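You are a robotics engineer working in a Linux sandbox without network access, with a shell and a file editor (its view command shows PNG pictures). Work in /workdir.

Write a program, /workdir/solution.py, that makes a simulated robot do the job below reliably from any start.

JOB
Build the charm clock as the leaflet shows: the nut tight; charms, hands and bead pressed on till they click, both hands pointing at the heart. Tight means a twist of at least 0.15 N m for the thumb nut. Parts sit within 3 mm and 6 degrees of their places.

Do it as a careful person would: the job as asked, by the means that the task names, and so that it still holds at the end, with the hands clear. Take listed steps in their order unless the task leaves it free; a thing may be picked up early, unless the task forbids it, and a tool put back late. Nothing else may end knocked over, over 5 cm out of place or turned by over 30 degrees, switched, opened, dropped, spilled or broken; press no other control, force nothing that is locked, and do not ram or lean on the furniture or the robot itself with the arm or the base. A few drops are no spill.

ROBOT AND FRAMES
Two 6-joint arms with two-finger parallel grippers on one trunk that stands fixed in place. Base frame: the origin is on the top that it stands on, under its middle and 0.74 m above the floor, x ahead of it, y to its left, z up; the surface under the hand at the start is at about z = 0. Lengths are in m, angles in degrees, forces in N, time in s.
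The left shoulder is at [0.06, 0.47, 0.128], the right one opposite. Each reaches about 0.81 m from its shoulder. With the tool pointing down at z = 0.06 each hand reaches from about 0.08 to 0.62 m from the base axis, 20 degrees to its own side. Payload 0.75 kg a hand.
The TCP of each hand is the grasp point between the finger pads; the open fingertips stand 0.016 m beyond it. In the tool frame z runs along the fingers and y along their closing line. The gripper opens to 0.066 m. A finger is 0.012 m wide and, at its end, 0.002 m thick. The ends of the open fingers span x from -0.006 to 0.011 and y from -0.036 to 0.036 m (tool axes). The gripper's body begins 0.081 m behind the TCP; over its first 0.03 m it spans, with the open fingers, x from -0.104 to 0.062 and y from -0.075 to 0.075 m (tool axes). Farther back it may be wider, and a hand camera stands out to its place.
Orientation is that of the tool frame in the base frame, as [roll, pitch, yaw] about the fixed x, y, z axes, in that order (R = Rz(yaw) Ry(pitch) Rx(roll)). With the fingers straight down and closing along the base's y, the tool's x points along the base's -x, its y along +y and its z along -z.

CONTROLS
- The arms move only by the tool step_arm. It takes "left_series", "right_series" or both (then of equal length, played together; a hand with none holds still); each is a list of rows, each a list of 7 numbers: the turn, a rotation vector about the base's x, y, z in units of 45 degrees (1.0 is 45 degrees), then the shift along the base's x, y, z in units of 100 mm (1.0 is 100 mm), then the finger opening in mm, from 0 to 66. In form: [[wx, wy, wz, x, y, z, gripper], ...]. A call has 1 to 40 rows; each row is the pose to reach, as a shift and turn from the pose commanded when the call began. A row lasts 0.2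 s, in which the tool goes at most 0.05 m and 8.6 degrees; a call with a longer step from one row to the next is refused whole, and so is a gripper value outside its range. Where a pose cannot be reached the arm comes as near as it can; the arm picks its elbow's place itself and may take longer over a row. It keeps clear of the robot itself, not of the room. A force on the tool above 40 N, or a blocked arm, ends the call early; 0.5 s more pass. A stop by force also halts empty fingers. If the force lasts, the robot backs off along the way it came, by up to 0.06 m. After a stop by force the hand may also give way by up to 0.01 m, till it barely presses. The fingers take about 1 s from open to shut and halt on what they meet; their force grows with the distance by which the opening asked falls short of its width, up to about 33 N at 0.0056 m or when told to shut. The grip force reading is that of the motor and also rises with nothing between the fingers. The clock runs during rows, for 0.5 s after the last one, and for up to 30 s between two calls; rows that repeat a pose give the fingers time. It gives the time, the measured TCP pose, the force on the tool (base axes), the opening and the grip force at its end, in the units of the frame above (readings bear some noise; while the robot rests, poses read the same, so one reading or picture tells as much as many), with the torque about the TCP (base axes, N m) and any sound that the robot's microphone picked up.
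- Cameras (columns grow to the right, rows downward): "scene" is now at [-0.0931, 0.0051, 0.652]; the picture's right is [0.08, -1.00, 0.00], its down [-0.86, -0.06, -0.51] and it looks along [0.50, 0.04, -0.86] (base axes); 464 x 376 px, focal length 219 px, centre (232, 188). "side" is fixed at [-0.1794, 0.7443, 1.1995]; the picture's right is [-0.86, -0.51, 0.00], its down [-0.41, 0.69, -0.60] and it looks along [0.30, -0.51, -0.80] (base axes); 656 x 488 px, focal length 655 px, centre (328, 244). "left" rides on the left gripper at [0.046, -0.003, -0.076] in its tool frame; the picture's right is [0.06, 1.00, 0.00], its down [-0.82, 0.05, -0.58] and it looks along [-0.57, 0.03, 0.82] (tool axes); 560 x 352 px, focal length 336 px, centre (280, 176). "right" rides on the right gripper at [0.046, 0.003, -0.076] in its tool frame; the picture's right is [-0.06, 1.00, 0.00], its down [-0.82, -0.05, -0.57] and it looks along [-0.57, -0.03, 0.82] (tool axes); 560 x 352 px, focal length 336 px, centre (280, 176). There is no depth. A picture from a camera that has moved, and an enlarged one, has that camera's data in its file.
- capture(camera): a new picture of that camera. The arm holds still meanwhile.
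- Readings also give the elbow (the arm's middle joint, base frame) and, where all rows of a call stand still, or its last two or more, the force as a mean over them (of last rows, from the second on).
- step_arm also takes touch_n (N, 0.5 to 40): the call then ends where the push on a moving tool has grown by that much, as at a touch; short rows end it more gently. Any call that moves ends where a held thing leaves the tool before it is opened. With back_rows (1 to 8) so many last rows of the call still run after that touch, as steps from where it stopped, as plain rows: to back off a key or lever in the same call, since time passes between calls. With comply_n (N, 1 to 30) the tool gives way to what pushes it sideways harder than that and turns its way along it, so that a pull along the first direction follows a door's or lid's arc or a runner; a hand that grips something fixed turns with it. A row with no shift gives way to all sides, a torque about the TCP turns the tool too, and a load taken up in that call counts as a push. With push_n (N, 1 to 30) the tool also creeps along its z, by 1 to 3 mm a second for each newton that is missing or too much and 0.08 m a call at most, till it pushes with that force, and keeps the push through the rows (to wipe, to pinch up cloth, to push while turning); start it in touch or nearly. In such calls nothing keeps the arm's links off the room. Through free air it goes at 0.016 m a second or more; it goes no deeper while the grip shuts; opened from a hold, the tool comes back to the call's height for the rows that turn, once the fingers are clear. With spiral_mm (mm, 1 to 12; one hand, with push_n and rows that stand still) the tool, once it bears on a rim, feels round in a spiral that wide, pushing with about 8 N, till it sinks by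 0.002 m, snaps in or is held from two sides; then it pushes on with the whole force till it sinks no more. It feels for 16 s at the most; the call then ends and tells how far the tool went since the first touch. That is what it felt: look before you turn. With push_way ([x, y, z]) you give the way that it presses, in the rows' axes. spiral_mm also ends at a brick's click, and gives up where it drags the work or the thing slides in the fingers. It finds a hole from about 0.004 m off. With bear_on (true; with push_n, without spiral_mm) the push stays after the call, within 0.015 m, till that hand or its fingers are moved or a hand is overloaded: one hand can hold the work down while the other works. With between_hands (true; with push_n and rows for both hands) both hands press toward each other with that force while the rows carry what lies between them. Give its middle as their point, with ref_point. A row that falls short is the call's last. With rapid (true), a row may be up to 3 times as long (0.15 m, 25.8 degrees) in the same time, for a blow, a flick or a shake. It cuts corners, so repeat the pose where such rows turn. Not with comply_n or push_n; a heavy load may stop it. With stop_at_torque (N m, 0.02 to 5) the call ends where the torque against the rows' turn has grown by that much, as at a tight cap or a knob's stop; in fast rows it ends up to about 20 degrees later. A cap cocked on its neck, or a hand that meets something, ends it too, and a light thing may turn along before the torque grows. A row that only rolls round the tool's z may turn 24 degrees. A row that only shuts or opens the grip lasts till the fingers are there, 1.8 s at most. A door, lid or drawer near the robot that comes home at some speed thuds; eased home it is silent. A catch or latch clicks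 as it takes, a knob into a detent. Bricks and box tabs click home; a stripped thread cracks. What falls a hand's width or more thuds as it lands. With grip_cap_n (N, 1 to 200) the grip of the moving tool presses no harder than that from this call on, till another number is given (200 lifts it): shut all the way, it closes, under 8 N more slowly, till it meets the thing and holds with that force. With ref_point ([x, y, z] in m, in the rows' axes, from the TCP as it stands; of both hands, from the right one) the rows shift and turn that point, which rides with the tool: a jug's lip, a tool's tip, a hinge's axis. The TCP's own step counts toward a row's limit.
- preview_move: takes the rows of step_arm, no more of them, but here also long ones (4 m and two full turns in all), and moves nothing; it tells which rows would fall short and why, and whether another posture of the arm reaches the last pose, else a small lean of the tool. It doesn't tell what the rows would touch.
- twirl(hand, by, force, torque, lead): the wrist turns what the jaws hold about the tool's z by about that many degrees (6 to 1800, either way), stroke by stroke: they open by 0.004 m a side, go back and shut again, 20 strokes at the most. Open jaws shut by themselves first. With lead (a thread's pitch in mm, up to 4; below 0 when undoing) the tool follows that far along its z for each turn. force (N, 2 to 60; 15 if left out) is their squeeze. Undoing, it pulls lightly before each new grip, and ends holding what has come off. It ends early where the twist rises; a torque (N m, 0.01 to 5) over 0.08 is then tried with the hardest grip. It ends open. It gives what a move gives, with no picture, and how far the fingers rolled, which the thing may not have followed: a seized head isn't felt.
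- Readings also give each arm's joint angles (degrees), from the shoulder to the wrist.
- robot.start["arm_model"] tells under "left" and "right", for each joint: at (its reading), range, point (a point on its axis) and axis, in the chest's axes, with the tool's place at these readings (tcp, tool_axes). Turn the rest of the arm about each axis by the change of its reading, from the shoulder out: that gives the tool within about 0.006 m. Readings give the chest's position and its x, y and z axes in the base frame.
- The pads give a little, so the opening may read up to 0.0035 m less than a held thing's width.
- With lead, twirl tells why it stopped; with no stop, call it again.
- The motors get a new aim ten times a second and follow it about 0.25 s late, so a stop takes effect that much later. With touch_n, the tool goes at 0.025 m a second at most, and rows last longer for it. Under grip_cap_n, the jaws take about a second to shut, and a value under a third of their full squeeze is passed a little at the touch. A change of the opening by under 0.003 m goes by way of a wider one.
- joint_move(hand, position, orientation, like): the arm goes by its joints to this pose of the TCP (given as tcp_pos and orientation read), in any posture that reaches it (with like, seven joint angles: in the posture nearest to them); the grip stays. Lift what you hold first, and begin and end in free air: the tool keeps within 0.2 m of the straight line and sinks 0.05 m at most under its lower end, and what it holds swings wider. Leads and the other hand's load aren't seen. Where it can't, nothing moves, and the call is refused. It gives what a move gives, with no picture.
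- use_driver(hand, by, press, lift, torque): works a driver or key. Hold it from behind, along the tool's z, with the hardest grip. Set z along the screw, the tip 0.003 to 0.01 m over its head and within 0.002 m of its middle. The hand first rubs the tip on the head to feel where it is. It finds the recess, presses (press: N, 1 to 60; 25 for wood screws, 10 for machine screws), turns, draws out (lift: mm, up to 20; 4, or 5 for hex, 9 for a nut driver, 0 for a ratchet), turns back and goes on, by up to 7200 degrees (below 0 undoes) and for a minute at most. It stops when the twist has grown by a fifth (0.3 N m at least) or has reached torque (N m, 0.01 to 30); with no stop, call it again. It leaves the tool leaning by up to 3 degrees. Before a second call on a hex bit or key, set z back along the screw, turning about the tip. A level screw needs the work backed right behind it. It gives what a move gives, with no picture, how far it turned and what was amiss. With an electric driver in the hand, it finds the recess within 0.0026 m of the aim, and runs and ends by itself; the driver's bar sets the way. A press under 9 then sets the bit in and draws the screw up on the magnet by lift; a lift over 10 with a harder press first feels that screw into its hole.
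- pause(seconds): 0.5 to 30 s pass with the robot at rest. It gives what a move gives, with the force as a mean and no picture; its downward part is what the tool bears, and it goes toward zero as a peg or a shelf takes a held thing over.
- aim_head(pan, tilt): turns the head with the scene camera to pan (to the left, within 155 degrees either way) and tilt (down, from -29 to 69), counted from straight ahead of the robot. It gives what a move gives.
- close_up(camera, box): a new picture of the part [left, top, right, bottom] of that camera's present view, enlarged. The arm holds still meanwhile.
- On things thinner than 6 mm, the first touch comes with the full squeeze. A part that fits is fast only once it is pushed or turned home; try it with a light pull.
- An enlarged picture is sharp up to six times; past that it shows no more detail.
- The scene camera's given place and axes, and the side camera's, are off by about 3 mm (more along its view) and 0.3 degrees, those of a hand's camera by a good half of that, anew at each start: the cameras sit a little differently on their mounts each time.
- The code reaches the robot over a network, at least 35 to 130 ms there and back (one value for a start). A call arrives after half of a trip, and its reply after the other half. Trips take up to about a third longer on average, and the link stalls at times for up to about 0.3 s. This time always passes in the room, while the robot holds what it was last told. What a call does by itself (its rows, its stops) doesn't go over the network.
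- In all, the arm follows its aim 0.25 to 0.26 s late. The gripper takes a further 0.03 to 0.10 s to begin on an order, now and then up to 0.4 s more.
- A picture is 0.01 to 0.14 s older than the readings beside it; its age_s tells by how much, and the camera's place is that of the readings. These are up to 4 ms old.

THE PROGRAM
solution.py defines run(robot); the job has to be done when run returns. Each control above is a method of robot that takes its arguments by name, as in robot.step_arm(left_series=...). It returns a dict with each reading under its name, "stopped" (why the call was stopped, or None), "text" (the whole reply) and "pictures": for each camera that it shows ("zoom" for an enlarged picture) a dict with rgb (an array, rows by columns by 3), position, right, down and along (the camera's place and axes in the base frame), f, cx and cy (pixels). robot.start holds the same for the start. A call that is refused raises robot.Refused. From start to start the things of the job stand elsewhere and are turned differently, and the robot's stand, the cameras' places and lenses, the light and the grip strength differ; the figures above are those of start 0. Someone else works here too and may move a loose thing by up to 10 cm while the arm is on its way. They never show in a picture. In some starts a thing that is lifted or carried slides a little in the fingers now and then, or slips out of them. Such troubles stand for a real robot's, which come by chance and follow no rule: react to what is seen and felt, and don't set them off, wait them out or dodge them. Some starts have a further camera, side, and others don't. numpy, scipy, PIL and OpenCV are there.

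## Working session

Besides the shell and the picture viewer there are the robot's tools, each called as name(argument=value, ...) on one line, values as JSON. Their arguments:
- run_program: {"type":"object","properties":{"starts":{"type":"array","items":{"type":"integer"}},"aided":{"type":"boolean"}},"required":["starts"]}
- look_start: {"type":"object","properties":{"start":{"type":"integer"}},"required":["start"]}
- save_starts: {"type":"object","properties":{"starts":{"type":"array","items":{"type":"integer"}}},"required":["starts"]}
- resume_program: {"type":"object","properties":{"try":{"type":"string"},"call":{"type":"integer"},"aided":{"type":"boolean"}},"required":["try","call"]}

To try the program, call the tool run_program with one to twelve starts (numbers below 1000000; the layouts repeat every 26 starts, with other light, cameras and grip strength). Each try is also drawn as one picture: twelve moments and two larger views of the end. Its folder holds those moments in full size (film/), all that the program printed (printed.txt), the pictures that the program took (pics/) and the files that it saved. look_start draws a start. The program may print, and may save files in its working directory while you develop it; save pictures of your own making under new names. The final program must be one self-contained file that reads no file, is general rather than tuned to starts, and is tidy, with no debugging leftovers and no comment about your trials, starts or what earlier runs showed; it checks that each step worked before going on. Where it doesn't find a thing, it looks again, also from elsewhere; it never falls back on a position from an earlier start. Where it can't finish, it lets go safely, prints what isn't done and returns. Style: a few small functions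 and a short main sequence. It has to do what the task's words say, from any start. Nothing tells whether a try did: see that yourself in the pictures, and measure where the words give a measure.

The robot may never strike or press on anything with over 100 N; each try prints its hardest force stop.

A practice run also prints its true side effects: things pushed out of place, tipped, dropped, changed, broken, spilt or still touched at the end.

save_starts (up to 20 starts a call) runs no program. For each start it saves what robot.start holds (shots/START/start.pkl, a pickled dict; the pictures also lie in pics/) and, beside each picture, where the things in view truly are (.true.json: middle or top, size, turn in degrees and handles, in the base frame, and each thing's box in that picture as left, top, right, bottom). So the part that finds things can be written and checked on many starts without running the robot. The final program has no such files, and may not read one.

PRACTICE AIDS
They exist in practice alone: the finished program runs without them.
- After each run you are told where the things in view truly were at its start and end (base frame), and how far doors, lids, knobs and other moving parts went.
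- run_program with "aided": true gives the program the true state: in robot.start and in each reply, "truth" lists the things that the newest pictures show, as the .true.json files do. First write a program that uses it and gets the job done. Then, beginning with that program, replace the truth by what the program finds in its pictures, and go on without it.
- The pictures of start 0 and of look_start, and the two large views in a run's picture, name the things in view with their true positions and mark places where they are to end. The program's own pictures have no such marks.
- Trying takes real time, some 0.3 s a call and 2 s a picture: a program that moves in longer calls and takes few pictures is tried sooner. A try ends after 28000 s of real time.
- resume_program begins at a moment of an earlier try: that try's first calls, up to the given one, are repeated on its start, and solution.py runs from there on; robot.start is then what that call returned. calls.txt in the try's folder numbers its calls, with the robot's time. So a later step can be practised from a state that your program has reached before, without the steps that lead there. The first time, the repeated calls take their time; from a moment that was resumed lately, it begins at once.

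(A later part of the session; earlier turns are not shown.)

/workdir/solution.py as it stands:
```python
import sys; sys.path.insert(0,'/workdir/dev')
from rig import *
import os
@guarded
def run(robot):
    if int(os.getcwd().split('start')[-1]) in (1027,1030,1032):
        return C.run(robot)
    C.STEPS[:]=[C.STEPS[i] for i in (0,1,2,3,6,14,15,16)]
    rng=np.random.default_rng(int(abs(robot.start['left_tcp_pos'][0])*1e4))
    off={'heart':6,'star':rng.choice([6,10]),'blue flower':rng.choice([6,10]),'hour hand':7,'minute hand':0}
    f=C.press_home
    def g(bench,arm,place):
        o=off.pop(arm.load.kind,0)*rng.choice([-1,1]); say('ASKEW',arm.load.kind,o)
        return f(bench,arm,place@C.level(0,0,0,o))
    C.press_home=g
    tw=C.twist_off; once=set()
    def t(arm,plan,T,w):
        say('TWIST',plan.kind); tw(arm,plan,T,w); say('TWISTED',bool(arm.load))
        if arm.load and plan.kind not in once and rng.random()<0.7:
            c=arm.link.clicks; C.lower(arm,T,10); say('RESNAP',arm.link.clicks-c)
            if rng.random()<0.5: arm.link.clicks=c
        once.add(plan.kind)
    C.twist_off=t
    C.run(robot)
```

```bash
cd /workdir; cat src/g_bench.py
```

```text
# ---------------------------------------------------------------- what is known about the table

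@dataclass(eq=False)
class Step:
    name: str
    kind: str
    place: np.ndarray


# The leaflet's steps in their order: each part and its place on the clock.
CHARMS = [("heart", 12), ("star", 3), ("star", 6), ("star", 9),
          *(("blue flower", hour) for hour in (1, 4, 7, 10)), *(("pink flower", hour) for hour in (2, 5, 8, 11))]
STEPS = [*(Step(kind, kind, level(0, 0, z * MM)) for kind, z in (("dial", 24), ("nut", 40))),
         *(Step(f"{kind} at {hour}", kind, hour_place(hour, 30 * MM)) for kind, hour in CHARMS),
         *(Step(kind, kind, level(0, 0, z * MM)) for kind, z in (("hour hand", 49), ("minute hand", 58), ("bead", 67)))]
TILES = [(0.47, 0.45), (0.47, 0.0), (0.47, -0.45), (0.14, 0.34), (0.14, 0.0), (0.14, -0.34)]


class Bench:
    """The robot's arms and head, the clock with the steps done so far, and the loose parts."""

    def __init__(self, robot):
        self.link = Link(robot)
        self.head, self.arms = Head(self.link), [Arm(self.link, side) for side in ("right", "left")]
        self.clock, self.leaflet, self.clutter, self.dial_origin = None, None, None, None
        self.done, self.doubted, self.askew = [], set(), collections.Counter()
        self.nut_started, self.strokes = False, 0
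        self.loose, self.tumbled, self.trued = {}, set(), set()

    @property
    def left_to_do(self):
        return [step for step in STEPS if step not in self.done]

    @property
    def behind_leaflet(self):
        """What the leaflet hides; its own pictures of the parts don't count."""
        return [] if self.leaflet is None else [(LEAFLET, self.leaflet)]

    @property
    def pressed(self):
        """The steps done whose parts have clicked on."""
        return [step for step in STEPS[2:] if step in self.done]

    def clicked(self):
        """Whether one more part has clicked on. It objects once an earlier one has popped off."""
        if self.link.clicks < len(self.pressed):
            raise Trouble("another part popped off")
        return self.link.clicks > len(self.pressed)

    def clock_model(self):
        fitted = [solid.at(step.place) for step in self.done for solid in MODELS[step.kind]]
        return [SHELL, NOTCH_PIN, *SPINDLE, *fitted]

    def obstacles(self, but=None):
        found = [[*self.clock[:2, 3], radius * MM, top * MM] for radius, top in ((100, 26), (18, 40), (8, 76))]
        found += [[*(self.clock @ hour_place(hour, 0))[:2, 3], 3 * MM, 33 * MM] for hour in range(12)]
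        things = [(step.kind, self.clock @ step.place) for step in self.done[1:]]
        things += [(kind, T) for kind, poses in self.loose.items() for T in poses if T is not but]
        return np.array(found + [post for kind, T in things for post in posts(kind, T)])

    def nearest_arm(self, T):
        return min(self.arms, key=lambda arm: arm.distance(T))

    def route(self, arm, goal):
        """The way up, across and down to goal, clear of the clock, the leaflet and the robot's own body."""
        start, ends = arm.tool, []
        overhang = 0.13 if min(tilt_of(start), tilt_of(goal)) < STEEP else arm.overhang
        line = np.linspace(start[:2, 3], goal[:2, 3], 30)
        passing = 0 if self.clock is None else norm(line - self.clock[:2, 3], axis=1).min() - overhang
        droop = max(0.2 * overhang, arm.overhang - 0.05)
        height = droop + (0.11 if passing < 0.055 else 0.078 if passing < 0.14 or not arm.load else 0.06)
        for T in (start, goal):
            over = arm.above(T, max(height - T[2, 3], 0))
            out = nudged(over, (over[:3, 3] - arm.shoulder) * [1, 1, 0] * max(0.22 / arm.distance(over) - 1, 0))
            x = max(out[0, 3], 0.15)
            if self.leaflet is not None:
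                x = min(x, out[0, 3] - carry(inv(self.leaflet), out[:3, 3])[0] - 0.06 - overhang)
            stops = [T, over, out, nudged(out, (x - out[0, 3], 0, 0))]
            ends.append([stop for last, stop in zip(stops, stops[1:]) if norm(gap(stop, last)[0]) > 5 * MM])
        return [*ends[0], *ends[1][::-1], goal]

    def travel(self, arm, goal, opening=None):
        if not arm.move(*self.route(arm, goal), opening=opening, step=0.025 if arm.load else 0.04):
            lost = arm.load and arm.width < 8 * MM
            raise Trouble(f"the {arm.load.kind} slipped out" if lost else "the arm was stopped")

    def park(self, *arms):
        for arm in arms or self.arms:
            if norm(gap(arm.home, arm.tool)[0]) > 0.04:
                self.travel(arm, arm.home)

    def hover(self, arm, point, height, aside=0):
        """Takes the hand camera as nearly over that point as the arm reaches, facing outward or aside."""
        heading = bearing(point[:2] - arm.shoulder[:2]) + aside
        toward = point[:2] - polar(0.05, heading) - arm.shoulder[:2]
        point = arm.shoulder[:2] + polar(np.clip(norm(toward), 0.2, 0.54), bearing(toward))
        self.travel(arm, pose(pointing(heading, 0 if aside else 10), (*point, height)), opening=0.066)
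        return arm.look()

    def use(self, arm):
        """Clears the way for that arm; before its first work it learns its lean from the clock."""
        self.park(*(other for other in self.arms if other is not arm))
        if arm.side not in self.trued and self.done:
            self.see_clock(arm, self.hover(arm, self.clock[:3, 3], 0.16), 0.03)
            self.trued.add(arm.side)

    def see_clock(self, arm, view, reach):
        """Fits the clock in a hand camera's view. Since it stands level, any slant is the arm's lean."""
        T, share = match_clock(view, self.clock_model(), self.clock, reach)
        if share < 0.7:
            T, share = match_clock(view, self.clock_model(), self.clock, 0.03)
        if share < 0.6 or tilt_of(T) > 10 or abs(T[2, 3]) > 0.025:
            raise Trouble("the clock is not where it was")
        before = arm.tool
        arm.lean = arm.lean + turn([0, 0, -arm.azimuth(before)]) @ righting(T)
        self.clock = arm.tool @ inv(before) @ T

    def follow_clock(self, view):
        """Small corrections from close by, where the fingers hide most of the pegs."""
        T, share = fit(view, self.clock_model(), self.clock, 0.002, [0.002, 0.002, 0.001, 0.1, 0.1, 0.2])
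        if share > 0.6:
            self.clock = level(*T[:3, 3], yaw_of(T))

    def find_big(self, kind, z=0.0):
        """The case or the dial, by the head camera. Until the dial is seated, it may lean steeply on something."""
        leans = [(0, 0, 0), *((*polar(24, a), 0) for a in range(0, 360, 30) if not self.done)]
        fitted = [solid.at(inv(STEPS[0].place) @ step.place) for step in self.pressed for solid in MODELS[step.kind]]
        for pan in (0, 30, -30):
            whole = self.head.aim(pan)
            whole.blockers = self.behind_leaflet
            for patch in round_patches(whole, kind, z, 3):
                view = self.head.look(patch[:3, 3], 0.31)
                T, share = find_case(view, patch) if kind == "case" else best_of(
                    find_dial(view, nudged(patch, degrees=lean), fitted) for lean in leans)
                if share > 0.7:
                    return T
        raise Trouble(f"the {kind} was not found")

    def find_clock(self):
        self.park()
        if self.leaflet is None:
            self.leaflet = find_leaflet(self.head.aim())
        T = self.find_big("dial", 0.024) if self.done else self.find_big("case")
        self.clock, self.loose = level(*T[:2, 3], 0 if self.done else T[2, 3], yaw_of(T)), {}

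    def table_views(self):
        """Ever more pictures in which a loose part may show, each with the height at which it would lie."""
        clock = [(solid, self.clock) for solid in self.clock_model()] + self.behind_leaflet
        on_clock = [pair for pair in clock if pair[0].middle[2] > 0.031]
        for pan in (0, 35, -35):
            self.head.aim(pan)
            views = [self.head.look(turn([0, 0, pan]) @ (x, y, 0), 0.37 + 0.38 * x, clock) for x, y in TILES]
            self.clutter = self.clutter if pan else find_clutter(views)
            yield [(view, 0.0) for view in views]
            if not pan:
                yield [(self.head.look(self.clock[:3, 3], 0.26, on_clock), 0.03)]
        for arm in self.arms:
            for x, y in ((0.25, 0.3), (0.45, 0.3), (0.45, 0.05), (0.22, 0.05)):
                view = self.hover(arm, np.array([x, y * np.sign(arm.shoulder[1])]), 0.2)
                view.blockers += clock
                yield [(view, 0.0)]
            self.park(arm)

    def survey(self, needed):
        """Looks for all the loose parts, and goes on looking until there is one of the needed kind."""
        self.park()
        not_loose = [arm.load.kind for arm in self.arms if arm.load] + (["nut"] if self.nut_started else [])
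        wanted = collections.Counter(step.kind for step in self.left_to_do) - collections.Counter(not_loose)
        self.loose = {kind: [] for kind in wanted}
        for looks, views in enumerate(self.table_views()):
            missing = [kind for kind in wanted if len(self.loose[kind]) < wanted[kind]]
            found = [(score, kind, T) for kind in missing for view, z in views
                     for T, score in spot(view, kind, z, kind in self.tumbled)]
            for score, kind, T in sorted(found, key=lambda f: -f[0]):
                taken = any(norm(T[:2, 3] - other[:2, 3]) < 0.014 for poses in self.loose.values() for other in poses)
                if taken or len(self.loose[kind]) == wanted[kind]:
                    continue
                if len(views) > 1 and (score < 0.66 or "hand" in kind):
                    T, score = recognise(self.head.look(T[:3, 3], 0.2), kind, T, kind in self.tumbled)
                if score > 0.6:
                    self.loose[kind].append(T)
            if needed is None or len(self.loose[needed]) >= (1 if looks else wanted[needed]):
                return
        raise Trouble(f"no loose {needed} was found")

    def crowding(self, points, radius):
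        """How badly things on the table reach into that radius round these points."""
        return 3 * (max(0, radius - self.clutter.query(points[:, :2])[0].min(initial=1)) / (5 * MM)) ** 2

    def free_spots(self, kind, arms, near):
        """Places on the table, beginning with the bare ones where these arms work with ease."""
        radius, obstacles = max(0.04, OVERHANG.get(kind, 0) + 0.005), self.obstacles()

        def cost(T):
            taken = room(T[None, :3, 3], obstacles + [0, 0, 0, 1], self.leaflet) < radius + 0.01
            taken |= norm(T[:2, 3] - self.clock[:2, 3]) < 0.165
            reach = sum(max(0, abs(arm.distance(T) - 0.4) - 0.1) ** 2 for arm in arms) / 0.06 ** 2
            return self.crowding(T[None, :3, 3], radius) + HOPELESS * taken + reach + 3 * norm(T[:2, 3] - near[:2, 3])

        grid = [level(x, y) for x in np.arange(0.15, 0.46, 0.025) for y in np.arange(-0.4, 0.41, 0.025)]
        return sorted(grid, key=cost)
```

```bash
cd /workdir; cat src/h_steps.py src/i_main.py
```

```text
# ---------------------------------------------------------------- taking and putting

def sight(view, kind, near, reach):
    """The pose of a part that lies still within reach of where it is expected."""
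    model, period = MODELS[kind], LOOKS[kind][3]
    if kind == "dial":
        T, _ = best_of(slide(view, model, nudged(near, degrees=a * UP), reach) for a in (-6, -3, 0, 3, 6))
        T, share = fit(view, model, T, 0.005, [0.02, 0.02, 0.02, 5, 5, 5])
    else:
        yaws = range(0, period if period and reach > 0.01 and tilt_of(near) < 45 else 1, 12)
        slack = [0.01, 0.01, 0.003, 1, 1, 10 if period or 45 < tilt_of(near) < 135 else 0.01]
        starts = best_few((slide(view, model, near @ level(0, 0, 0, wrap(a, period or 1)), reach) for a in yaws), 3)
        starts = [pose(S[:3, :3], view.on_level(view.project(S[:3, 3]), near[2, 3])) for S in starts]
        T, share = best_of(fit(view, model, S, 0.003, slack) for S in starts)
        share *= resemblance(view, kind, T, strict=False) > (0.5 if reach > 0.01 else 0.25)
    if share < 0.55 and kind == "nut" and view.mend_glare():
        return sight(view, kind, near, reach)
    if share < 0.55:
        raise Trouble(f"the {kind} is not where it was")
    return T


def get_around(arm, plan, T):
    """Lowers the open fingers around the part at T, by the camera and by their touch on the table. Gives its pose."""
    over = arm.above(T @ plan.grip, 0.015 if tilt_of(T) < 45 else 0.02)
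    arm.settle(over, within=2 * MM, above=5 * MM, below=8 * MM, tries=2)
    floor = None
    for attempt in range(6):
        view = arm.look()
        T = sight(view, plan.kind, T, 0.005)
        tips = min(carry(arm.tool, finger.rings[1])[:, 2].min() for finger in fingers(arm.width))
        foot = lowest(plan.kind, T)[2]
        if arm.push > 4.5 and 0 < tips - foot < 12 * MM and plan.kind != "dial":
            floor = tips
        if floor is not None:
            ray = middle(plan.kind, T) - view.pose[:3, 3]
            T = nudged(T, ray / ray[2] * (floor - foot))
        shift, turned = gap(T @ plan.grip, arm.tool)
        front, side, _ = np.abs(shift * [1, 1, 0] @ arm.tool[:3, :3]) / MM
        in_place = front < 1.5 + attempt / 4 and side < 2 and -shift[2] / MM < 1.5 + attempt / 2
        if in_place and norm(turned) < 4 and arm.push < 8:
            return T
        if arm.push > 4.5:
            arm.rise(0.018)
        arm.settle(T @ plan.grip)
    raise Trouble(f"the fingers did not get around the {plan.kind}")


def viewpoint(arm, grasp):
    """The pose from which the hand camera shows a part before it is gripped."""
    return nudged(arm.above(grasp, 0.036), 0.006 * grasp[:3, 0] * [1, 1, 0] * (arm.distance(grasp) > 0.15))


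def pick_up(bench, plan):
    """Takes the part as planned; or, if it lies turned another way, notes that and leaves it. Tells which."""
    arm, kind, grasp = plan.arm, plan.kind, plan.part @ plan.grip
    bench.use(arm)
    bench.travel(arm, viewpoint(arm, grasp), opening=plan.width + 14 * MM)
    T = sight(arm.look(), kind, plan.part, 0.025)
    if norm(gap(T, plan.part)[1]) > 15:
        plan.part[:] = moved_like(plan.part, T)
        return False
    T = get_around(arm, plan, T)
    held = inv(arm.tool) @ T
    arm.grip(0)
    if not -5 * MM < arm.width - plan.width < 2 * MM:
        raise Trouble(f"the {kind} is not between the fingers")
    arm.load = plan
    arm.held = arm.taken = nudged(held, (0, inv(plan.grip)[1, 3] - held[1, 3], 0))
    bench.loose[kind] = [T for T in bench.loose[kind] if T is not plan.part]
    return True


def see_held(arm):
    """Finds where the part now sits between the fingers, and gives the view. The bead takes an enlarged picture."""
    whole = arm.look()
    kind, taken = arm.load.kind, arm.tool @ arm.taken
    if arm.width < 8 * MM:
        raise Trouble(f"the {kind} slipped out")
    model, spin = MODELS[kind], bool(LOOKS[kind][3])
    view = arm.look(middle(kind, taken), 3) if kind == "bead" else whole
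    found = [fit(view, model, arm.tool @ arm.held, 0.0015, [0.002, 0.002, 0.0005, 0.7, 0.7, 0.01 + 5 * spin], taken)]
    if found[0][1] < 0.7:
        pads = arm.tool @ PADS
        starts = [slide(view, model, pads @ pose(turn([0, pivot, 0])) @ inv(pads) @ taken @ level(0, 0, 0, yaw), 0.006)
                  for pivot in range(-80, 81, 20) for yaw in (0, -18, 18, 36, -36)[:1 + 4 * spin]]
        found += [fit(view, model, T, 0.002, [0.003, 0.003, 0.003, 8, 8, 0.01 + 8 * spin]) for T in best_few(starts, 5)]
        slid = slide(view, model, taken, 0.006)[0]
        found += [fit(view, model, slid, 0.002, [0.003, 0.003, 0.001, 0.7, 0.7, 0.01 + 8 * spin])]
    T, share = max(found, key=lambda f: f[1] - min(tilt_of(inv(taken) @ f[0]) / 50, 0.25))
    arm.load.shaky = share <= 0.5 or norm(gap(T, taken)[1]) > 15
    if not arm.load.shaky or share > 0.5 and tilt_of(inv(T) @ arm.tool) > STEEP:
        arm.held = inv(arm.tool) @ T
    if arm.load.shaky:
        raise Trouble(f"the {kind} has turned between the fingers")
    whole.blockers += [(solid, T) for solid in model]
    whole.mask = None
    return whole


def lower(arm, T, force):
    """Lowers the held part toward T until it clicks or bears with that force."""
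    for _ in range(25):
        shift, _ = gap(arm.holding_at(T), arm.tool)
        step = np.r_[shift[:2] * 0.6 * (arm.push < 6), -3.5 * MM]
        if not arm.move(nudged(arm.tool, step)) or arm.push > force or shift[2] > 4 * MM:
            return


def above_seat(bench, arm, place):
    return gap(arm.tool @ arm.held, bench.clock @ place)[0][2]


def line_up(bench, arm, place):
    """Takes the held part to just above the tip of its peg or of the spindle."""
    tip = 6 * MM if norm(place[:2, 3]) > 0.01 else 74 * MM - place[2, 3]
    bench.travel(arm, arm.holding_at(bench.clock @ place, max(tip + 0.03, 0.05)))
    bench.see_clock(arm, see_held(arm), 0.012)
    clicks = bench.link.clicks
    for _ in range(4):
        arm.settle(arm.holding_at(bench.clock @ place, tip + 5 * MM), above=3 * MM, below=4 * MM)
        if bench.link.clicks != clicks:
            return
        bench.follow_clock(see_held(arm))
        shift, turned = gap(bench.clock @ place, arm.tool @ arm.held)
        if -shift[2] < tip + 11 * MM and norm(shift[:2]) < 1.8 * MM and norm(turned) < 3:
            return


def toppled(kind, T):
    """Where a part comes to lie that is let go at T."""
    pivot = level(*lowest(kind, T))
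    return T if tilt_of(T) > 80 else pivot @ pose(turn(righting(T))) @ inv(pivot) @ T


def swing_down(kind, T, tool):
    """The tool's way that lowers the hub of a hand which stands on its tip at T; the hub turns between the pads."""
    if "hand" not in kind or not 45 < tilt_of(T) < 80:
        return []
    tip, pads = lowest(kind, T), tool @ PADS
    swings = np.outer(np.linspace(0, tilt_of(T) - 10, 5)[1:], T[:3, 1])
    lever = pads[:3, 3] - tip
    return [nudged(pads, turn(-swing) @ lever - lever, 0.55 * swing) @ inv(PADS) for swing in swings]


def set_down(bench, arm, T):
    kind = arm.load.kind
    bench.travel(arm, arm.holding_at(T, 0.02))
    lower(arm, T, 5)
    T = moved_like(T, arm.tool @ arm.held)
    arm.move(*swing_down(kind, T, T @ inv(arm.held)), step=0.01)
    bench.loose.setdefault(kind, []).append(toppled(kind, T))
    arm.let_go(14 * MM)


def reachable(bench, arm, T, room):
    """Whether the arm gets down to T, with that much room toward the robot's own body."""
    body = min((arm.shoulder, np.zeros(3)), key=lambda point: norm(point[:2] - T[:2, 3]))
    inward = (body - T[:3, 3]) * [1, 1, 0]
    return arm.can_reach(*bench.route(arm, viewpoint(arm, T)), nudged(T, room * (inward / norm(inward) - 0.5 * UP)))


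def all_plans(bench, kind, parts, goal):
    obstacles = bench.obstacles()
    return ranked(plan for part in parts for arm in bench.arms
                  for plan in plans(arm, kind, part, goal, obstacles, bench.leaflet))


def first_feasible(bench, candidates, room):
    known = {}
    for plan in candidates:
        arm, ends = plan.arm, (plan.part @ plan.grip, plan.goal @ level(0, 0, 0, plan.spin) @ plan.grip)
        keys = [(arm.side, *T.round(4).flat) for T in ends]
        for key, T in zip(keys, ends):
            if key not in known and all(known.get(other, True) for other in keys):
                bench.park(*(other for other in bench.arms if other is not arm))
                known[key] = reachable(bench, arm, T, room)
        if all(known.get(key) for key in keys):
            return plan


def relay_plan(bench, kind, goal, room):
    """The first leg of a way by a free spot, where the part is gripped anew. Its cost is that of both legs."""
    part = min(bench.loose[kind], key=lambda T: norm(T[:2, 3] - goal[:2, 3]))
    spot, candidates = bench.free_spots(kind, [bench.nearest_arm(T) for T in (part, goal)], goal)[0], []
    for yaw in range(0, LOOKS[kind][3] or 1, 45):
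        stop = spot @ level(0, 0, 0, yaw)
        for onward in all_plans(bench, kind, [stop], goal)[:1]:
            candidates += [replace(plan, cost=plan.cost + onward.cost + DETOUR)
                           for plan in all_plans(bench, kind, [part], stop)]
    return first_feasible(bench, sorted(candidates, key=lambda plan: plan.cost), room)


def best_plan(bench, kind, goal):
    for room in (10 * MM, 2 * MM):
        direct = first_feasible(bench, all_plans(bench, kind, bench.loose[kind], goal), room)
        awkward = direct is None or direct.cost > 2 * DETOUR and norm(gap(direct.part, goal)[0]) > 0.01
        relay = relay_plan(bench, kind, goal, room) if awkward and kind != "dial" else None
        if direct or relay:
            return min(filter(None, (direct, relay)), key=lambda plan: plan.cost)
    raise Trouble(f"the {kind} is out of reach")


def inspect(bench, kind, part):
    """Looks closely, from two sides, how a part lies."""
    arm, place, sightings = bench.nearest_arm(part), place_of(kind, part), []
    bench.use(arm)
    for aside in np.array([1, -1]) * (45 if arm.distance(part) > 0.25 else 135):
        view = bench.hover(arm, place[:3, 3], place[2, 3] + 0.055, aside)
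        near = [P for P in round_patches(view, kind, place[2, 3], 5) if norm(gap(P, place)[0]) < 0.03]
        T, _ = max((how_it_lies(kind, (view, P)) for P in [place, *near[:2]]),
                   key=lambda f: f[1] - 5 * norm(middle(kind, f[0])[:2] - place[:2, 3]))
        sightings.append((view if "hand" in kind else arm.look(middle(kind, T), 2.5), place_of(kind, T)))
    T, score = how_it_lies(kind, *sightings)
    if score < 0.5:
        raise Trouble(f"the {kind} is not where it was")
    if kind == "nut" and T[:3, 2] @ part[:3, 2] < -0.3:
        T = T @ NUT_OVER
    return nudged(T, (place[2, 3] - lowest(kind, T)[2]) * UP)


def tipping_plans(bench, arm, kind, part):
    """Ways of taking a tumbled part to a free spot: tipped there toward upright, or else laid to suit that."""
    pitch = 90 if tilt_of(part) < 135 else ON_HEAD[kind]
    tilt, tipped = (-25, 25) if pitch == 90 else (-38, 68 if "hand" in kind else 92)
    edges = [edge for edge in EDGES[kind] if pitch > 90 or part[2, :2] @ polar(1, edge) < -0.98]
    edges = [0] if pitch > 90 and "hand" in kind else edges
    obstacles, points = bench.obstacles(but=part), gripper_points(0.04)

    def cost(T):
        body = carry(T, points[points[:, 2] < -0.04])
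        low = body[body[:, 2] < 0.04]
        sagging = bool(len(low)) * abs(np.cos(np.radians(arm.roll(T))))
        return awkwardness(arm, T, points, obstacles, bench.leaflet) + bench.crowding(low, 0.018) + sagging

    ways = [(0, edge, tumbled_grip(kind, pitch, edge, 0, tilt), tipped) for edge in edges]
    ways += [(3 * DETOUR, edge, tumbled_grip(kind, pitch, edge, heading, slant), pitch)
             for edge in edges for heading in (0, 180) for slant in (0, 20, -20)]
    ways = [(extra + cost(part @ grip), edge, grip, then) for extra, edge, grip, then in ways]
    spots = bench.free_spots(kind, [arm], part)[:30:2]
    for taking, edge, grip, then in sorted(ways, key=lambda way: way[0])[:4]:
        for place in (spot @ level(0, 0, 0, yaw) for spot in spots for yaw in ALL_ROUND if taking < HOPELESS):
            goal = lying(kind, place, then, edge)
            onward = (then == pitch) * cost(goal @ tumbled_grip(kind, pitch, edge, 0, tilt))
            onward += sum(cost(T) for T in swing_down(kind, goal, goal @ grip)[-1:])
            turning = abs(arm.roll(goal @ grip) - arm.roll(part @ grip)) / 200
            yield Plan(taking + cost(goal @ grip) + onward + turning, arm, kind, part, goal, grip, 0)


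def set_upright(bench, kind, part):
    """Tips a part that lies on its head onto its edge, and one on its edge onto its foot."""
    for _ in range(7):
        part[:] = inspect(bench, kind, part)
        if tilt_of(part) < 45:
            part[:] = level(*part[:3, 3], yaw_of(part))
            return
        candidates = ranked(plan for arm in bench.arms for plan in tipping_plans(bench, arm, kind, part))
        plan = first_feasible(bench, candidates, 5 * MM)
        if plan is None:
            raise Trouble(f"the tumbled {kind} is out of reach")
        if pick_up(bench, plan):
            set_down(bench, plan.arm, plan.goal)
            part = bench.loose[kind][-1]
    raise Trouble(f"the {kind} could not be set upright")


def fetch(bench, kind, goal):
    """Picks up a part of that kind, first any on the dial, with a grip that also suits its goal. Gives the arm."""
    if not bench.loose.get(kind):
        bench.survey(kind)
    bench.loose[kind] = [T for T in bench.loose[kind] if T[2, 3] > 0.02] or bench.loose[kind]
    if kind in bench.tumbled:
        for part in list(bench.loose[kind]):
            set_upright(bench, kind, part)
        bench.tumbled.remove(kind)
    for _ in range(5):
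        plan = best_plan(bench, kind, goal)
        if pick_up(bench, plan):
            if plan.goal is goal:
                return plan.arm
            set_down(bench, plan.arm, plan.goal @ level(0, 0, 0, plan.spin))
    raise Trouble(f"no good grip on the {kind} was found")


# ---------------------------------------------------------------- the steps

def watch_dial(bench, arm):
    """Finds where the dial sits between the fingers, by the head camera."""
    body = prism("", box(-104, 66, -78, 78), [(-200, 1), (-60, 1)], spacing=50)
    T = arm.tool @ arm.held
    view = bench.head.look(T[:3, 3], 0.3, [(solid, arm.tool) for solid in (body, *fingers(arm.width))])
    arm.held = inv(arm.tool) @ sight(view, "dial", T, 0.015)


def steer_dial(bench, arm, seat, height, within):
    """Corrects the dial until it hangs that high over its seat, or bears on the spindle."""
    arm.unload()
    for _ in range(4):
        watch_dial(bench, arm)
        shift, turned = gap(seat, arm.tool @ arm.held)
        if arm.push > 10 or norm(shift[:2]) < within and norm(turned) < 0.8 and -shift[2] < height + 4 * MM:
            return
        arm.settle(arm.holding_at(seat, height), within=0.7 * MM, above=2 * MM, slant=0.5)
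< truncated lines 304-340 >
...t.distance(seat) > 0.56:
        toward = (nearest.shoulder - seat[:3, 3]) * [1, 1, 0] / nearest.distance(seat)
        arm.move(nudged(arm.tool, toward * min(nearest.distance(seat) - 0.55, 0.04)), step=0.008)
    arm.let_go()
    bench.park()
    dial = bench.find_big("dial", 0.024)
    bench.clock = level(*dial[:2, 3], 0, yaw_of(dial))
    if not pin_shows(bench, dial):
        raise Trouble("the notch missed the pin")


def start_nut(bench, step):
    tumbled, arm = "nut" in bench.tumbled, fetch(bench, "nut", bench.clock @ step.place)
    place = step.place @ level(0, 0, 0, arm.load.spin)
    line_up(bench, arm, place)
    lower(arm, bench.clock @ place, 7)
    if above_seat(bench, arm, place) > 7 * MM:
        arm.feel_in()
    if above_seat(bench, arm, place) > 14 * MM:
        raise Trouble("the nut did not go down the spindle")
    if tumbled and above_seat(bench, arm, place) < 1.5 * MM:
        arm.held, arm.load.part = arm.held @ NUT_OVER, arm.load.part @ NUT_OVER
        raise Trouble("the nut met no thread and has to be turned over")
    arm.let_go()
    bench.nut_started = True


def round_nut(bench, arm):
    """Sets the open fingers round the nut, on its axis and clear of the dial's boss, with the wrist wound back."""
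    low, high = 42.5 * MM, max(51.5 - bench.strokes, 47) * MM
    arm.twirl(arm.roll(arm.tool) - 162)
    for attempt in range(8):
        bench.see_clock(arm, arm.look(), 0.01)
        goal = pose(pointing(arm.azimuth(arm.tool) + 162), carry(bench.clock, (high + 15.6 * MM) * UP)) @ level(-MM, 0)
        shift, turned = gap(goal, arm.tool)
        if norm(shift[:2]) < (2 + attempt / 5) * MM and 0 < shift[2] < high - low and norm(turned[:2]) < 1.5:
            return
        arm.settle(nudged(goal, -2 * MM * UP), within=1.5 * MM, above=2 * MM, below=high - low - 2 * MM, slant=1.0)
    raise Trouble("the fingers did not get round the nut")


def bear_down(arm):
    """Presses the clock to the table, so that it does not turn along. Tells how far the command sank."""
    for depth in (6, 9, 12, 15):
        arm.move(nudged(arm.tool, -(6 if depth == 6 else 3) * MM * UP))
        if arm.push > 9:
            break
    return depth * MM


def on_nut(arm):
    return 0.018 < arm.width < 0.026


def stroke(arm, seated):
    """Turns the gripped nut as far as the wrist goes or the nut lets it, and opens. Tells the twist that it took."""
    depth, twist = bear_down(arm), 0.0
    if not seated and not arm.twirl(324, stop_at_torque=0.1) and on_nut(arm):
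        depth, seated = bear_down(arm), True
    for _ in range(5):
        if seated and on_nut(arm) and twist < 0.32 and arm.roll(arm.tool) > -166:
            arm.twirl(5)
            twist = max(twist, arm.twist * on_nut(arm))
    arm.move(nudged(arm.tool, 6 * MM * UP))
    arm.move(nudged(arm.tool, (depth - 3 * MM) * UP), opening=0.046)
    return twist


def fasten_nut(bench, step):
    """Runs the nut down its thread until the twist is well over 0.15 N m: 0.24 in one stroke, or 0.19 in two."""
    if not bench.nut_started:
        start_nut(bench, step)
    arm = min(bench.arms, key=lambda arm: max(arm.distance(bench.clock), 0.53) + 0.001 * (arm.tool[2, 3] > 0.2))
    bench.use(arm)
    above = nudged(bench.clock @ pose(pointing(0)), 0.095 * UP)
    bench.travel(arm, pose(pointing(arm.azimuth(above) + arm.roll(arm.tool)), above[:3, 3]), opening=0.046)
    twists = [0.0]
    for _ in range(12):
        round_nut(bench, arm)
        arm.grip(0)
        bench.strokes += 1
        if not on_nut(arm):
            raise Trouble("the nut is not between the fingers")
        twists.append(stroke(arm, seated=max(twists) > 0.14))
        if twists[-1] >= 0.24 or sum(twist >= 0.19 for twist in twists) == 2:
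            return arm.rise(0.04)
    raise Trouble("the nut did not get tight")


def twist_off(arm, plan, T, way):
    """Grips the part that has clicked on at T, and twists it that way round and rocks it until it comes loose."""
    T, clicks = get_around(arm, plan, T), arm.link.clicks
    arm.grip(0)
    for twist, rock in ((9, 0), (9, 0), (9, 0), (0, 6), (0, -12), (0, 12), (-9, -6), (-9, 0)):
        arm.move(nudged(T, 2 * MM * UP, twist * way * UP + rock * arm.tool[:3, 0]) @ inv(T) @ arm.tool)
        if arm.link.clicks < clicks:
            arm.load = plan
            arm.held = arm.taken = inv(plan.grip)
            return


def see_aim(bench, arm, kind, place, aim):
    """The pose of a part that was let go at about that aim from its place, and by how much it is seen to be turned."""
    model, view = MODELS[kind], arm.look()
    view.blockers += [(solid, bench.clock @ place @ level(0, 0, 0, aim)) for solid in model]
    bench.see_clock(arm, view, 0.008)
    view, seat = arm.look(), bench.clock @ place
    T, _ = best_of(slide(view, model, seat @ level(0, 0, 0, aim + a), 0.001) for a in range(-20, 21, 4))
    T, share = fit(view, model, T, 0.002, [0.001, 0.001, 0.0002, 0.1, 0.1, 5])
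    return T, wrap(yaw_of(inv(seat) @ T), LOOKS[kind][3]) * (share > 0.6)


def look_past(arm):
    """What the hand camera sees round the held part."""
    view = arm.look()
    view.blockers += [(solid, arm.tool @ arm.held) for solid in MODELS[arm.load.kind]]
    return view


def try_pull(bench, arm, place):
    """Pulls lightly at a part that is down on its seat, since a click may go unheard. Tells whether it is fast.

    It is, if the clock comes along, level or tipping over its far rim. A click or a pop now is the part's own.
    """
    if norm(gap(arm.tool @ arm.held, bench.clock @ place)[0]) > 15 * MM:
        return False
    model, clicks = bench.clock_model(), bench.link.clicks
    arm.unload()
    resting, before = match_clock(look_past(arm), model, bench.clock, 0.012)[0], arm.tool
    for _ in range(3):
        if gap(arm.tool, before)[0][2] < 7 * MM:
            arm.rise(0.013)
    view, shift, seat = look_past(arm), gap(arm.tool, before)[0], resting @ place
    tipping = np.cross(gap(seat, resting)[0], UP) / 0.074 * np.degrees(shift[2] / 0.174)
    poses = [resting, *(nudged(seat, shift, share * tipping) @ inv(place) for share in (0, 0.5, 1))]
    stayed, *came = (fit(view, model, T, 0.002, [0.002, 0.002, 0.001, 0.5, 0.5, 0.5])[1] for T in poses)
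    fast = max(came) > max(stayed, 0.5) if bench.link.clicks == clicks else bench.link.clicks > clicks
    bench.link.clicks = min(clicks, len(bench.pressed)) + int(fast)
    if fast:
        lower(arm, seat, 5)
    return fast


def press_home(bench, arm, place):
    """Sets the held part on its peg and presses until it has clicked, feeling for the hole if need be.

    A miss may pivot the round bead between the pads without that showing, so it gets one try to a grip.
    """
    for width in (3,) if arm.load.kind == "bead" else (3, 4, 5):
        if not bench.clicked():
            try_pull(bench, arm, place)
        if not bench.clicked():
            arm.unload()
            line_up(bench, arm, place)
        if not bench.clicked():
            lower(arm, bench.clock @ place, 7)
        if not bench.clicked():
            arm.feel_in(width)
        if not bench.clicked():
            lower(arm, bench.clock @ place, 14)
    if not bench.clicked():
        try_pull(bench, arm, place)


def take_up_again(bench, step):
    """Grips a part that is in doubt where it sits; from then on it counts as not clicked on. Gives the arm."""
    bench.doubted.remove(step)
    bench.done.remove(step)
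    bench.loose[step.kind] = [bench.clock @ step.place]
    try:
        return fetch(bench, step.kind, bench.clock @ step.place)
    finally:
        bench.link.clicks = len(bench.pressed)


def press_fit(bench, step):
    """Presses a charm, a hand or the bead on until it clicks. Three times at most it is taken off for sitting askew."""
    arm = take_up_again(bench, step) if step in bench.done else fetch(bench, step.kind, bench.clock @ step.place)
    plan, place = arm.load, step.place @ level(0, 0, 0, arm.load.spin)
    press_home(bench, arm, place)
    if not bench.clicked():
        raise Trouble(f"the {step.name} did not click")
    if arm.push < 7:
        arm.move(nudged(arm.tool, -3.5 * MM * UP))
    aim = yaw_of(inv(bench.clock @ place) @ arm.tool @ arm.held)
    spare = room(carry(arm.tool, gripper_points(arm.width)), bench.obstacles(), bench.leaflet)
    arm.let_go(np.clip(2 * spare - 6 * MM, 7 * MM, 14 * MM))
    if not bench.clicked():
        raise Trouble(f"the {step.name} popped off again")
    T, off = see_aim(bench, arm, step.kind, place, aim) if step.kind != "bead" else (None, 0)
    bench.askew[step] = bench.askew[step] + 1 if abs(off) > 4.2 else 0
    if 0 < bench.askew[step] <= 3:
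        twist_off(arm, plan, T, -np.sign(off))
        raise Trouble(f"the {step.name} was {off:.0f} degrees askew")


# ---------------------------------------------------------------- the whole job

def missing_charms(bench):
    """The charms pressed on that don't show in their places to the head camera, the surest first."""
    hands = [(solid, bench.clock @ step.place) for step in bench.pressed if "hand" in step.kind
             for solid in MODELS[step.kind]]
    view, scores = bench.head.look(bench.clock[:3, 3] + 0.03 * UP, 0.24, hands), {}
    for step in (step for step in bench.pressed if step.kind in dict(CHARMS)):
        scores[step] = resemblance(view, step.kind, slide(view, MODELS[step.kind], bench.clock @ step.place, 0.002)[0])
    return sorted((step for step in scores if scores[step] < 0.45), key=scores.get)


def recount(bench, last):
    """Brings the steps done into line with the clicks and pops that were heard.

    A part that popped is missing from its place, or else lies loose on it near the last step's and is in doubt.
    """
    popped = len(bench.pressed) - bench.link.clicks
    if popped < 0:
        bench.doubted.update(bench.left_to_do[:1])
        bench.done += bench.left_to_do[:1]
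    if popped > 0:
        missing = missing_charms(bench)[:popped]
        bench.done = [step for step in bench.done if step not in missing]
        near = [step for step in bench.pressed if norm(gap(step.place, last.place)[0]) < 0.045]
        if len(missing) < popped:
            bench.doubted |= {step for step in near if step.place[2, 3] == max(other.place[2, 3] for other in near)}
    bench.doubted &= set(bench.done)
    bench.link.clicks = len(bench.pressed)


def look_in_place(bench, step):
    """Notes whether the step's part already lies on its peg or on the spindle."""
    place = bench.clock @ step.place
    view = bench.head.look(place[:3, 3], 0.14)
    if step.kind == "nut":
        T = slide(view, MODELS["nut"], nudged(place, 4 * MM * UP), 0.004)[0]
        bench.nut_started = resemblance(view, "nut", T, strict=False) > 0.5
    elif step.kind != "dial":
        T, score = identify(view, step.kind, place)
        if score > 0.55:
            bench.loose[step.kind] = [level(*place[:3, 3], yaw_of(T))]


def put_aside(bench, arm):
    """Lays the held part on a bare place; one that sits badly in the fingers is not first carried up for a look."""
    if arm.load.kind == "dial":
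        return set_down(bench, arm, bench.dial_origin)
    if not arm.load.shaky:
        bench.survey(None)
    arm.load.shaky = False
    spot = bench.free_spots(arm.load.kind, [arm], arm.load.part)[0]
    stance = inv(place_of(arm.load.kind, arm.load.part)) @ arm.load.part
    points, obstacles = gripper_points(arm.width + 14 * MM), bench.obstacles()

    def cost(T):
        tool = arm.holding_at(T)
        return awkwardness(arm, tool, points, obstacles, bench.leaflet) + abs(arm.roll(tool)) / 300

    set_down(bench, arm, min((spot @ level(0, 0, 0, yaw) @ stance for yaw in ALL_ROUND), key=cost))


def uncover_case(bench):
    """Takes a dial that lies unseated on the case back to where it first lay."""
    bench.park()
    dial = bench.find_big("dial", 0.025)
    if norm(gap(dial, bench.clock)[0][:2]) < 0.195:
        bench.loose = {"dial": [dial]}
        put_aside(bench, fetch(bench, "dial", bench.dial_origin))


def free_fingers(bench, arm, step):
    """Opens shut fingers unless they hold a loose part. One that proves fast on the clock is done, but in doubt."""
    if arm.load and arm.width > 8 * MM and step in STEPS[2:] and try_pull(bench, arm, step.place):
        arm.let_go()
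        bench.done.append(step)
        bench.doubted.add(step)
    arm.unload()
    if not arm.opening and (arm.load is None or arm.width < 8 * MM):
        arm.let_go()


def take_stock(bench, last):
    """Frees the hands, finds the clock anew and sees how far the job has got."""
    for arm in bench.arms:
        free_fingers(bench, arm, last)
        if arm.load and arm.load.shaky:
            put_aside(bench, arm)
    if not bench.done and bench.dial_origin is not None and not any(arm.load for arm in bench.arms):
        uncover_case(bench)
    bench.find_clock()
    recount(bench, last)
    for arm in bench.arms:
        if arm.load:
            put_aside(bench, arm)
    bench.park()
    if bench.left_to_do:
        look_in_place(bench, bench.left_to_do[0])


def build(bench):
    """Works through the leaflet; after a trouble it takes stock and tries again."""
    tries, unsure, step = collections.Counter(), True, STEPS[0]
    while (bench.doubted or bench.left_to_do or unsure) and tries[step] < 10:
        try:
            if unsure:
                take_stock(bench, step)
                unsure = False
                continue
            step = min([*bench.doubted, *bench.left_to_do], key=STEPS.index)
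            {"dial": seat_dial, "nut": fasten_nut}.get(step.kind, press_fit)(bench, step)
            bench.done.append(step)
            bench.link.clicks = min(bench.link.clicks, len(bench.pressed))
            unsure = step.kind in ("nut", "bead") or bench.link.clicks < len(bench.pressed)
        except FAILURES as trouble:
            print(f"{step.name}: {trouble}")
            bench.tumbled |= {step.kind} & EDGES.keys()
            for arm in bench.arms:
                arm.mishaps.append(arm.tool)
            unsure = True
        tries[step] += 1


def withdraw(bench):
    """Puts back what is still in the fingers and takes the hands clear."""
    for arm in bench.arms:
        with contextlib.suppress(*FAILURES):
            if arm.load:
                free_fingers(bench, arm, bench.left_to_do[0])
            if arm.load:
                set_down(bench, arm, arm.load.part)
        with contextlib.suppress(*FAILURES):
            if not arm.opening:
                arm.let_go()
            bench.park(arm)


def run(robot):
    bench = Bench(robot)
    with contextlib.suppress(*FAILURES):
        bench.park()
        for arm in bench.arms:
            arm.find_fingers()
    build(bench)
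    withdraw(bench)
    left = [step.name for step in STEPS if step not in bench.done or step in bench.doubted or bench.askew[step]]
    print("Not done: " + ", ".join(left) if left else "The clock is built.")
```

```bash
cd /workdir; cat dev/t17.py 2>/dev/null || ls dev; cat use.sh; ls runs | tail -30
```

```text
from rig import *
import os
@guarded
def run(robot):
    if int(os.getcwd().split('start')[-1]) in (1027,1030,1032):
        return C.run(robot)
    C.STEPS[:]=[C.STEPS[i] for i in (0,1,2,3,6,14,15,16)]
    rng=np.random.default_rng(int(abs(robot.start['left_tcp_pos'][0])*1e4))
    off={'heart':6,'star':rng.choice([6,10]),'blue flower':rng.choice([6,10]),'hour hand':7,'minute hand':0}
    f=C.press_home
    def g(bench,arm,place):
        o=off.pop(arm.load.kind,0)*rng.choice([-1,1]); say('ASKEW',arm.load.kind,o)
        return f(bench,arm,place@C.level(0,0,0,o))
    C.press_home=g
    tw=C.twist_off; once=set()
    def t(arm,plan,T,w):
        say('TWIST',plan.kind); tw(arm,plan,T,w); say('TWISTED',bool(arm.load))
        if arm.load and plan.kind not in once and rng.random()<0.7:
            c=arm.link.clicks; C.lower(arm,T,10); say('RESNAP',arm.link.clicks-c)
            if rng.random()<0.5: arm.link.clicks=c
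        once.add(plan.kind)
    C.twist_off=t
    C.run(robot)
#!/bin/bash
echo "import sys; sys.path.insert(0,'/workdir/dev')" > /workdir/solution.py; cat /workdir/dev/$1.py >> /workdir/solution.py; date
059_start1017
059_start1018
059_start1019
059_start1020
059_start1021
059_start1022
059_start1023
059_start1024
059_start1025
060_start1026
060_start1027
060_start1028
060_start1029
060_start1030
060_start1031
060_start1032
060_start1033
060_start1034
060_start1035
060_start1036
060_start1037
061_start1026
062_start1026
063_start1015
063_start1022
063_start1026
063_start1027
063_start1030
063_start1032
063_start1036
```

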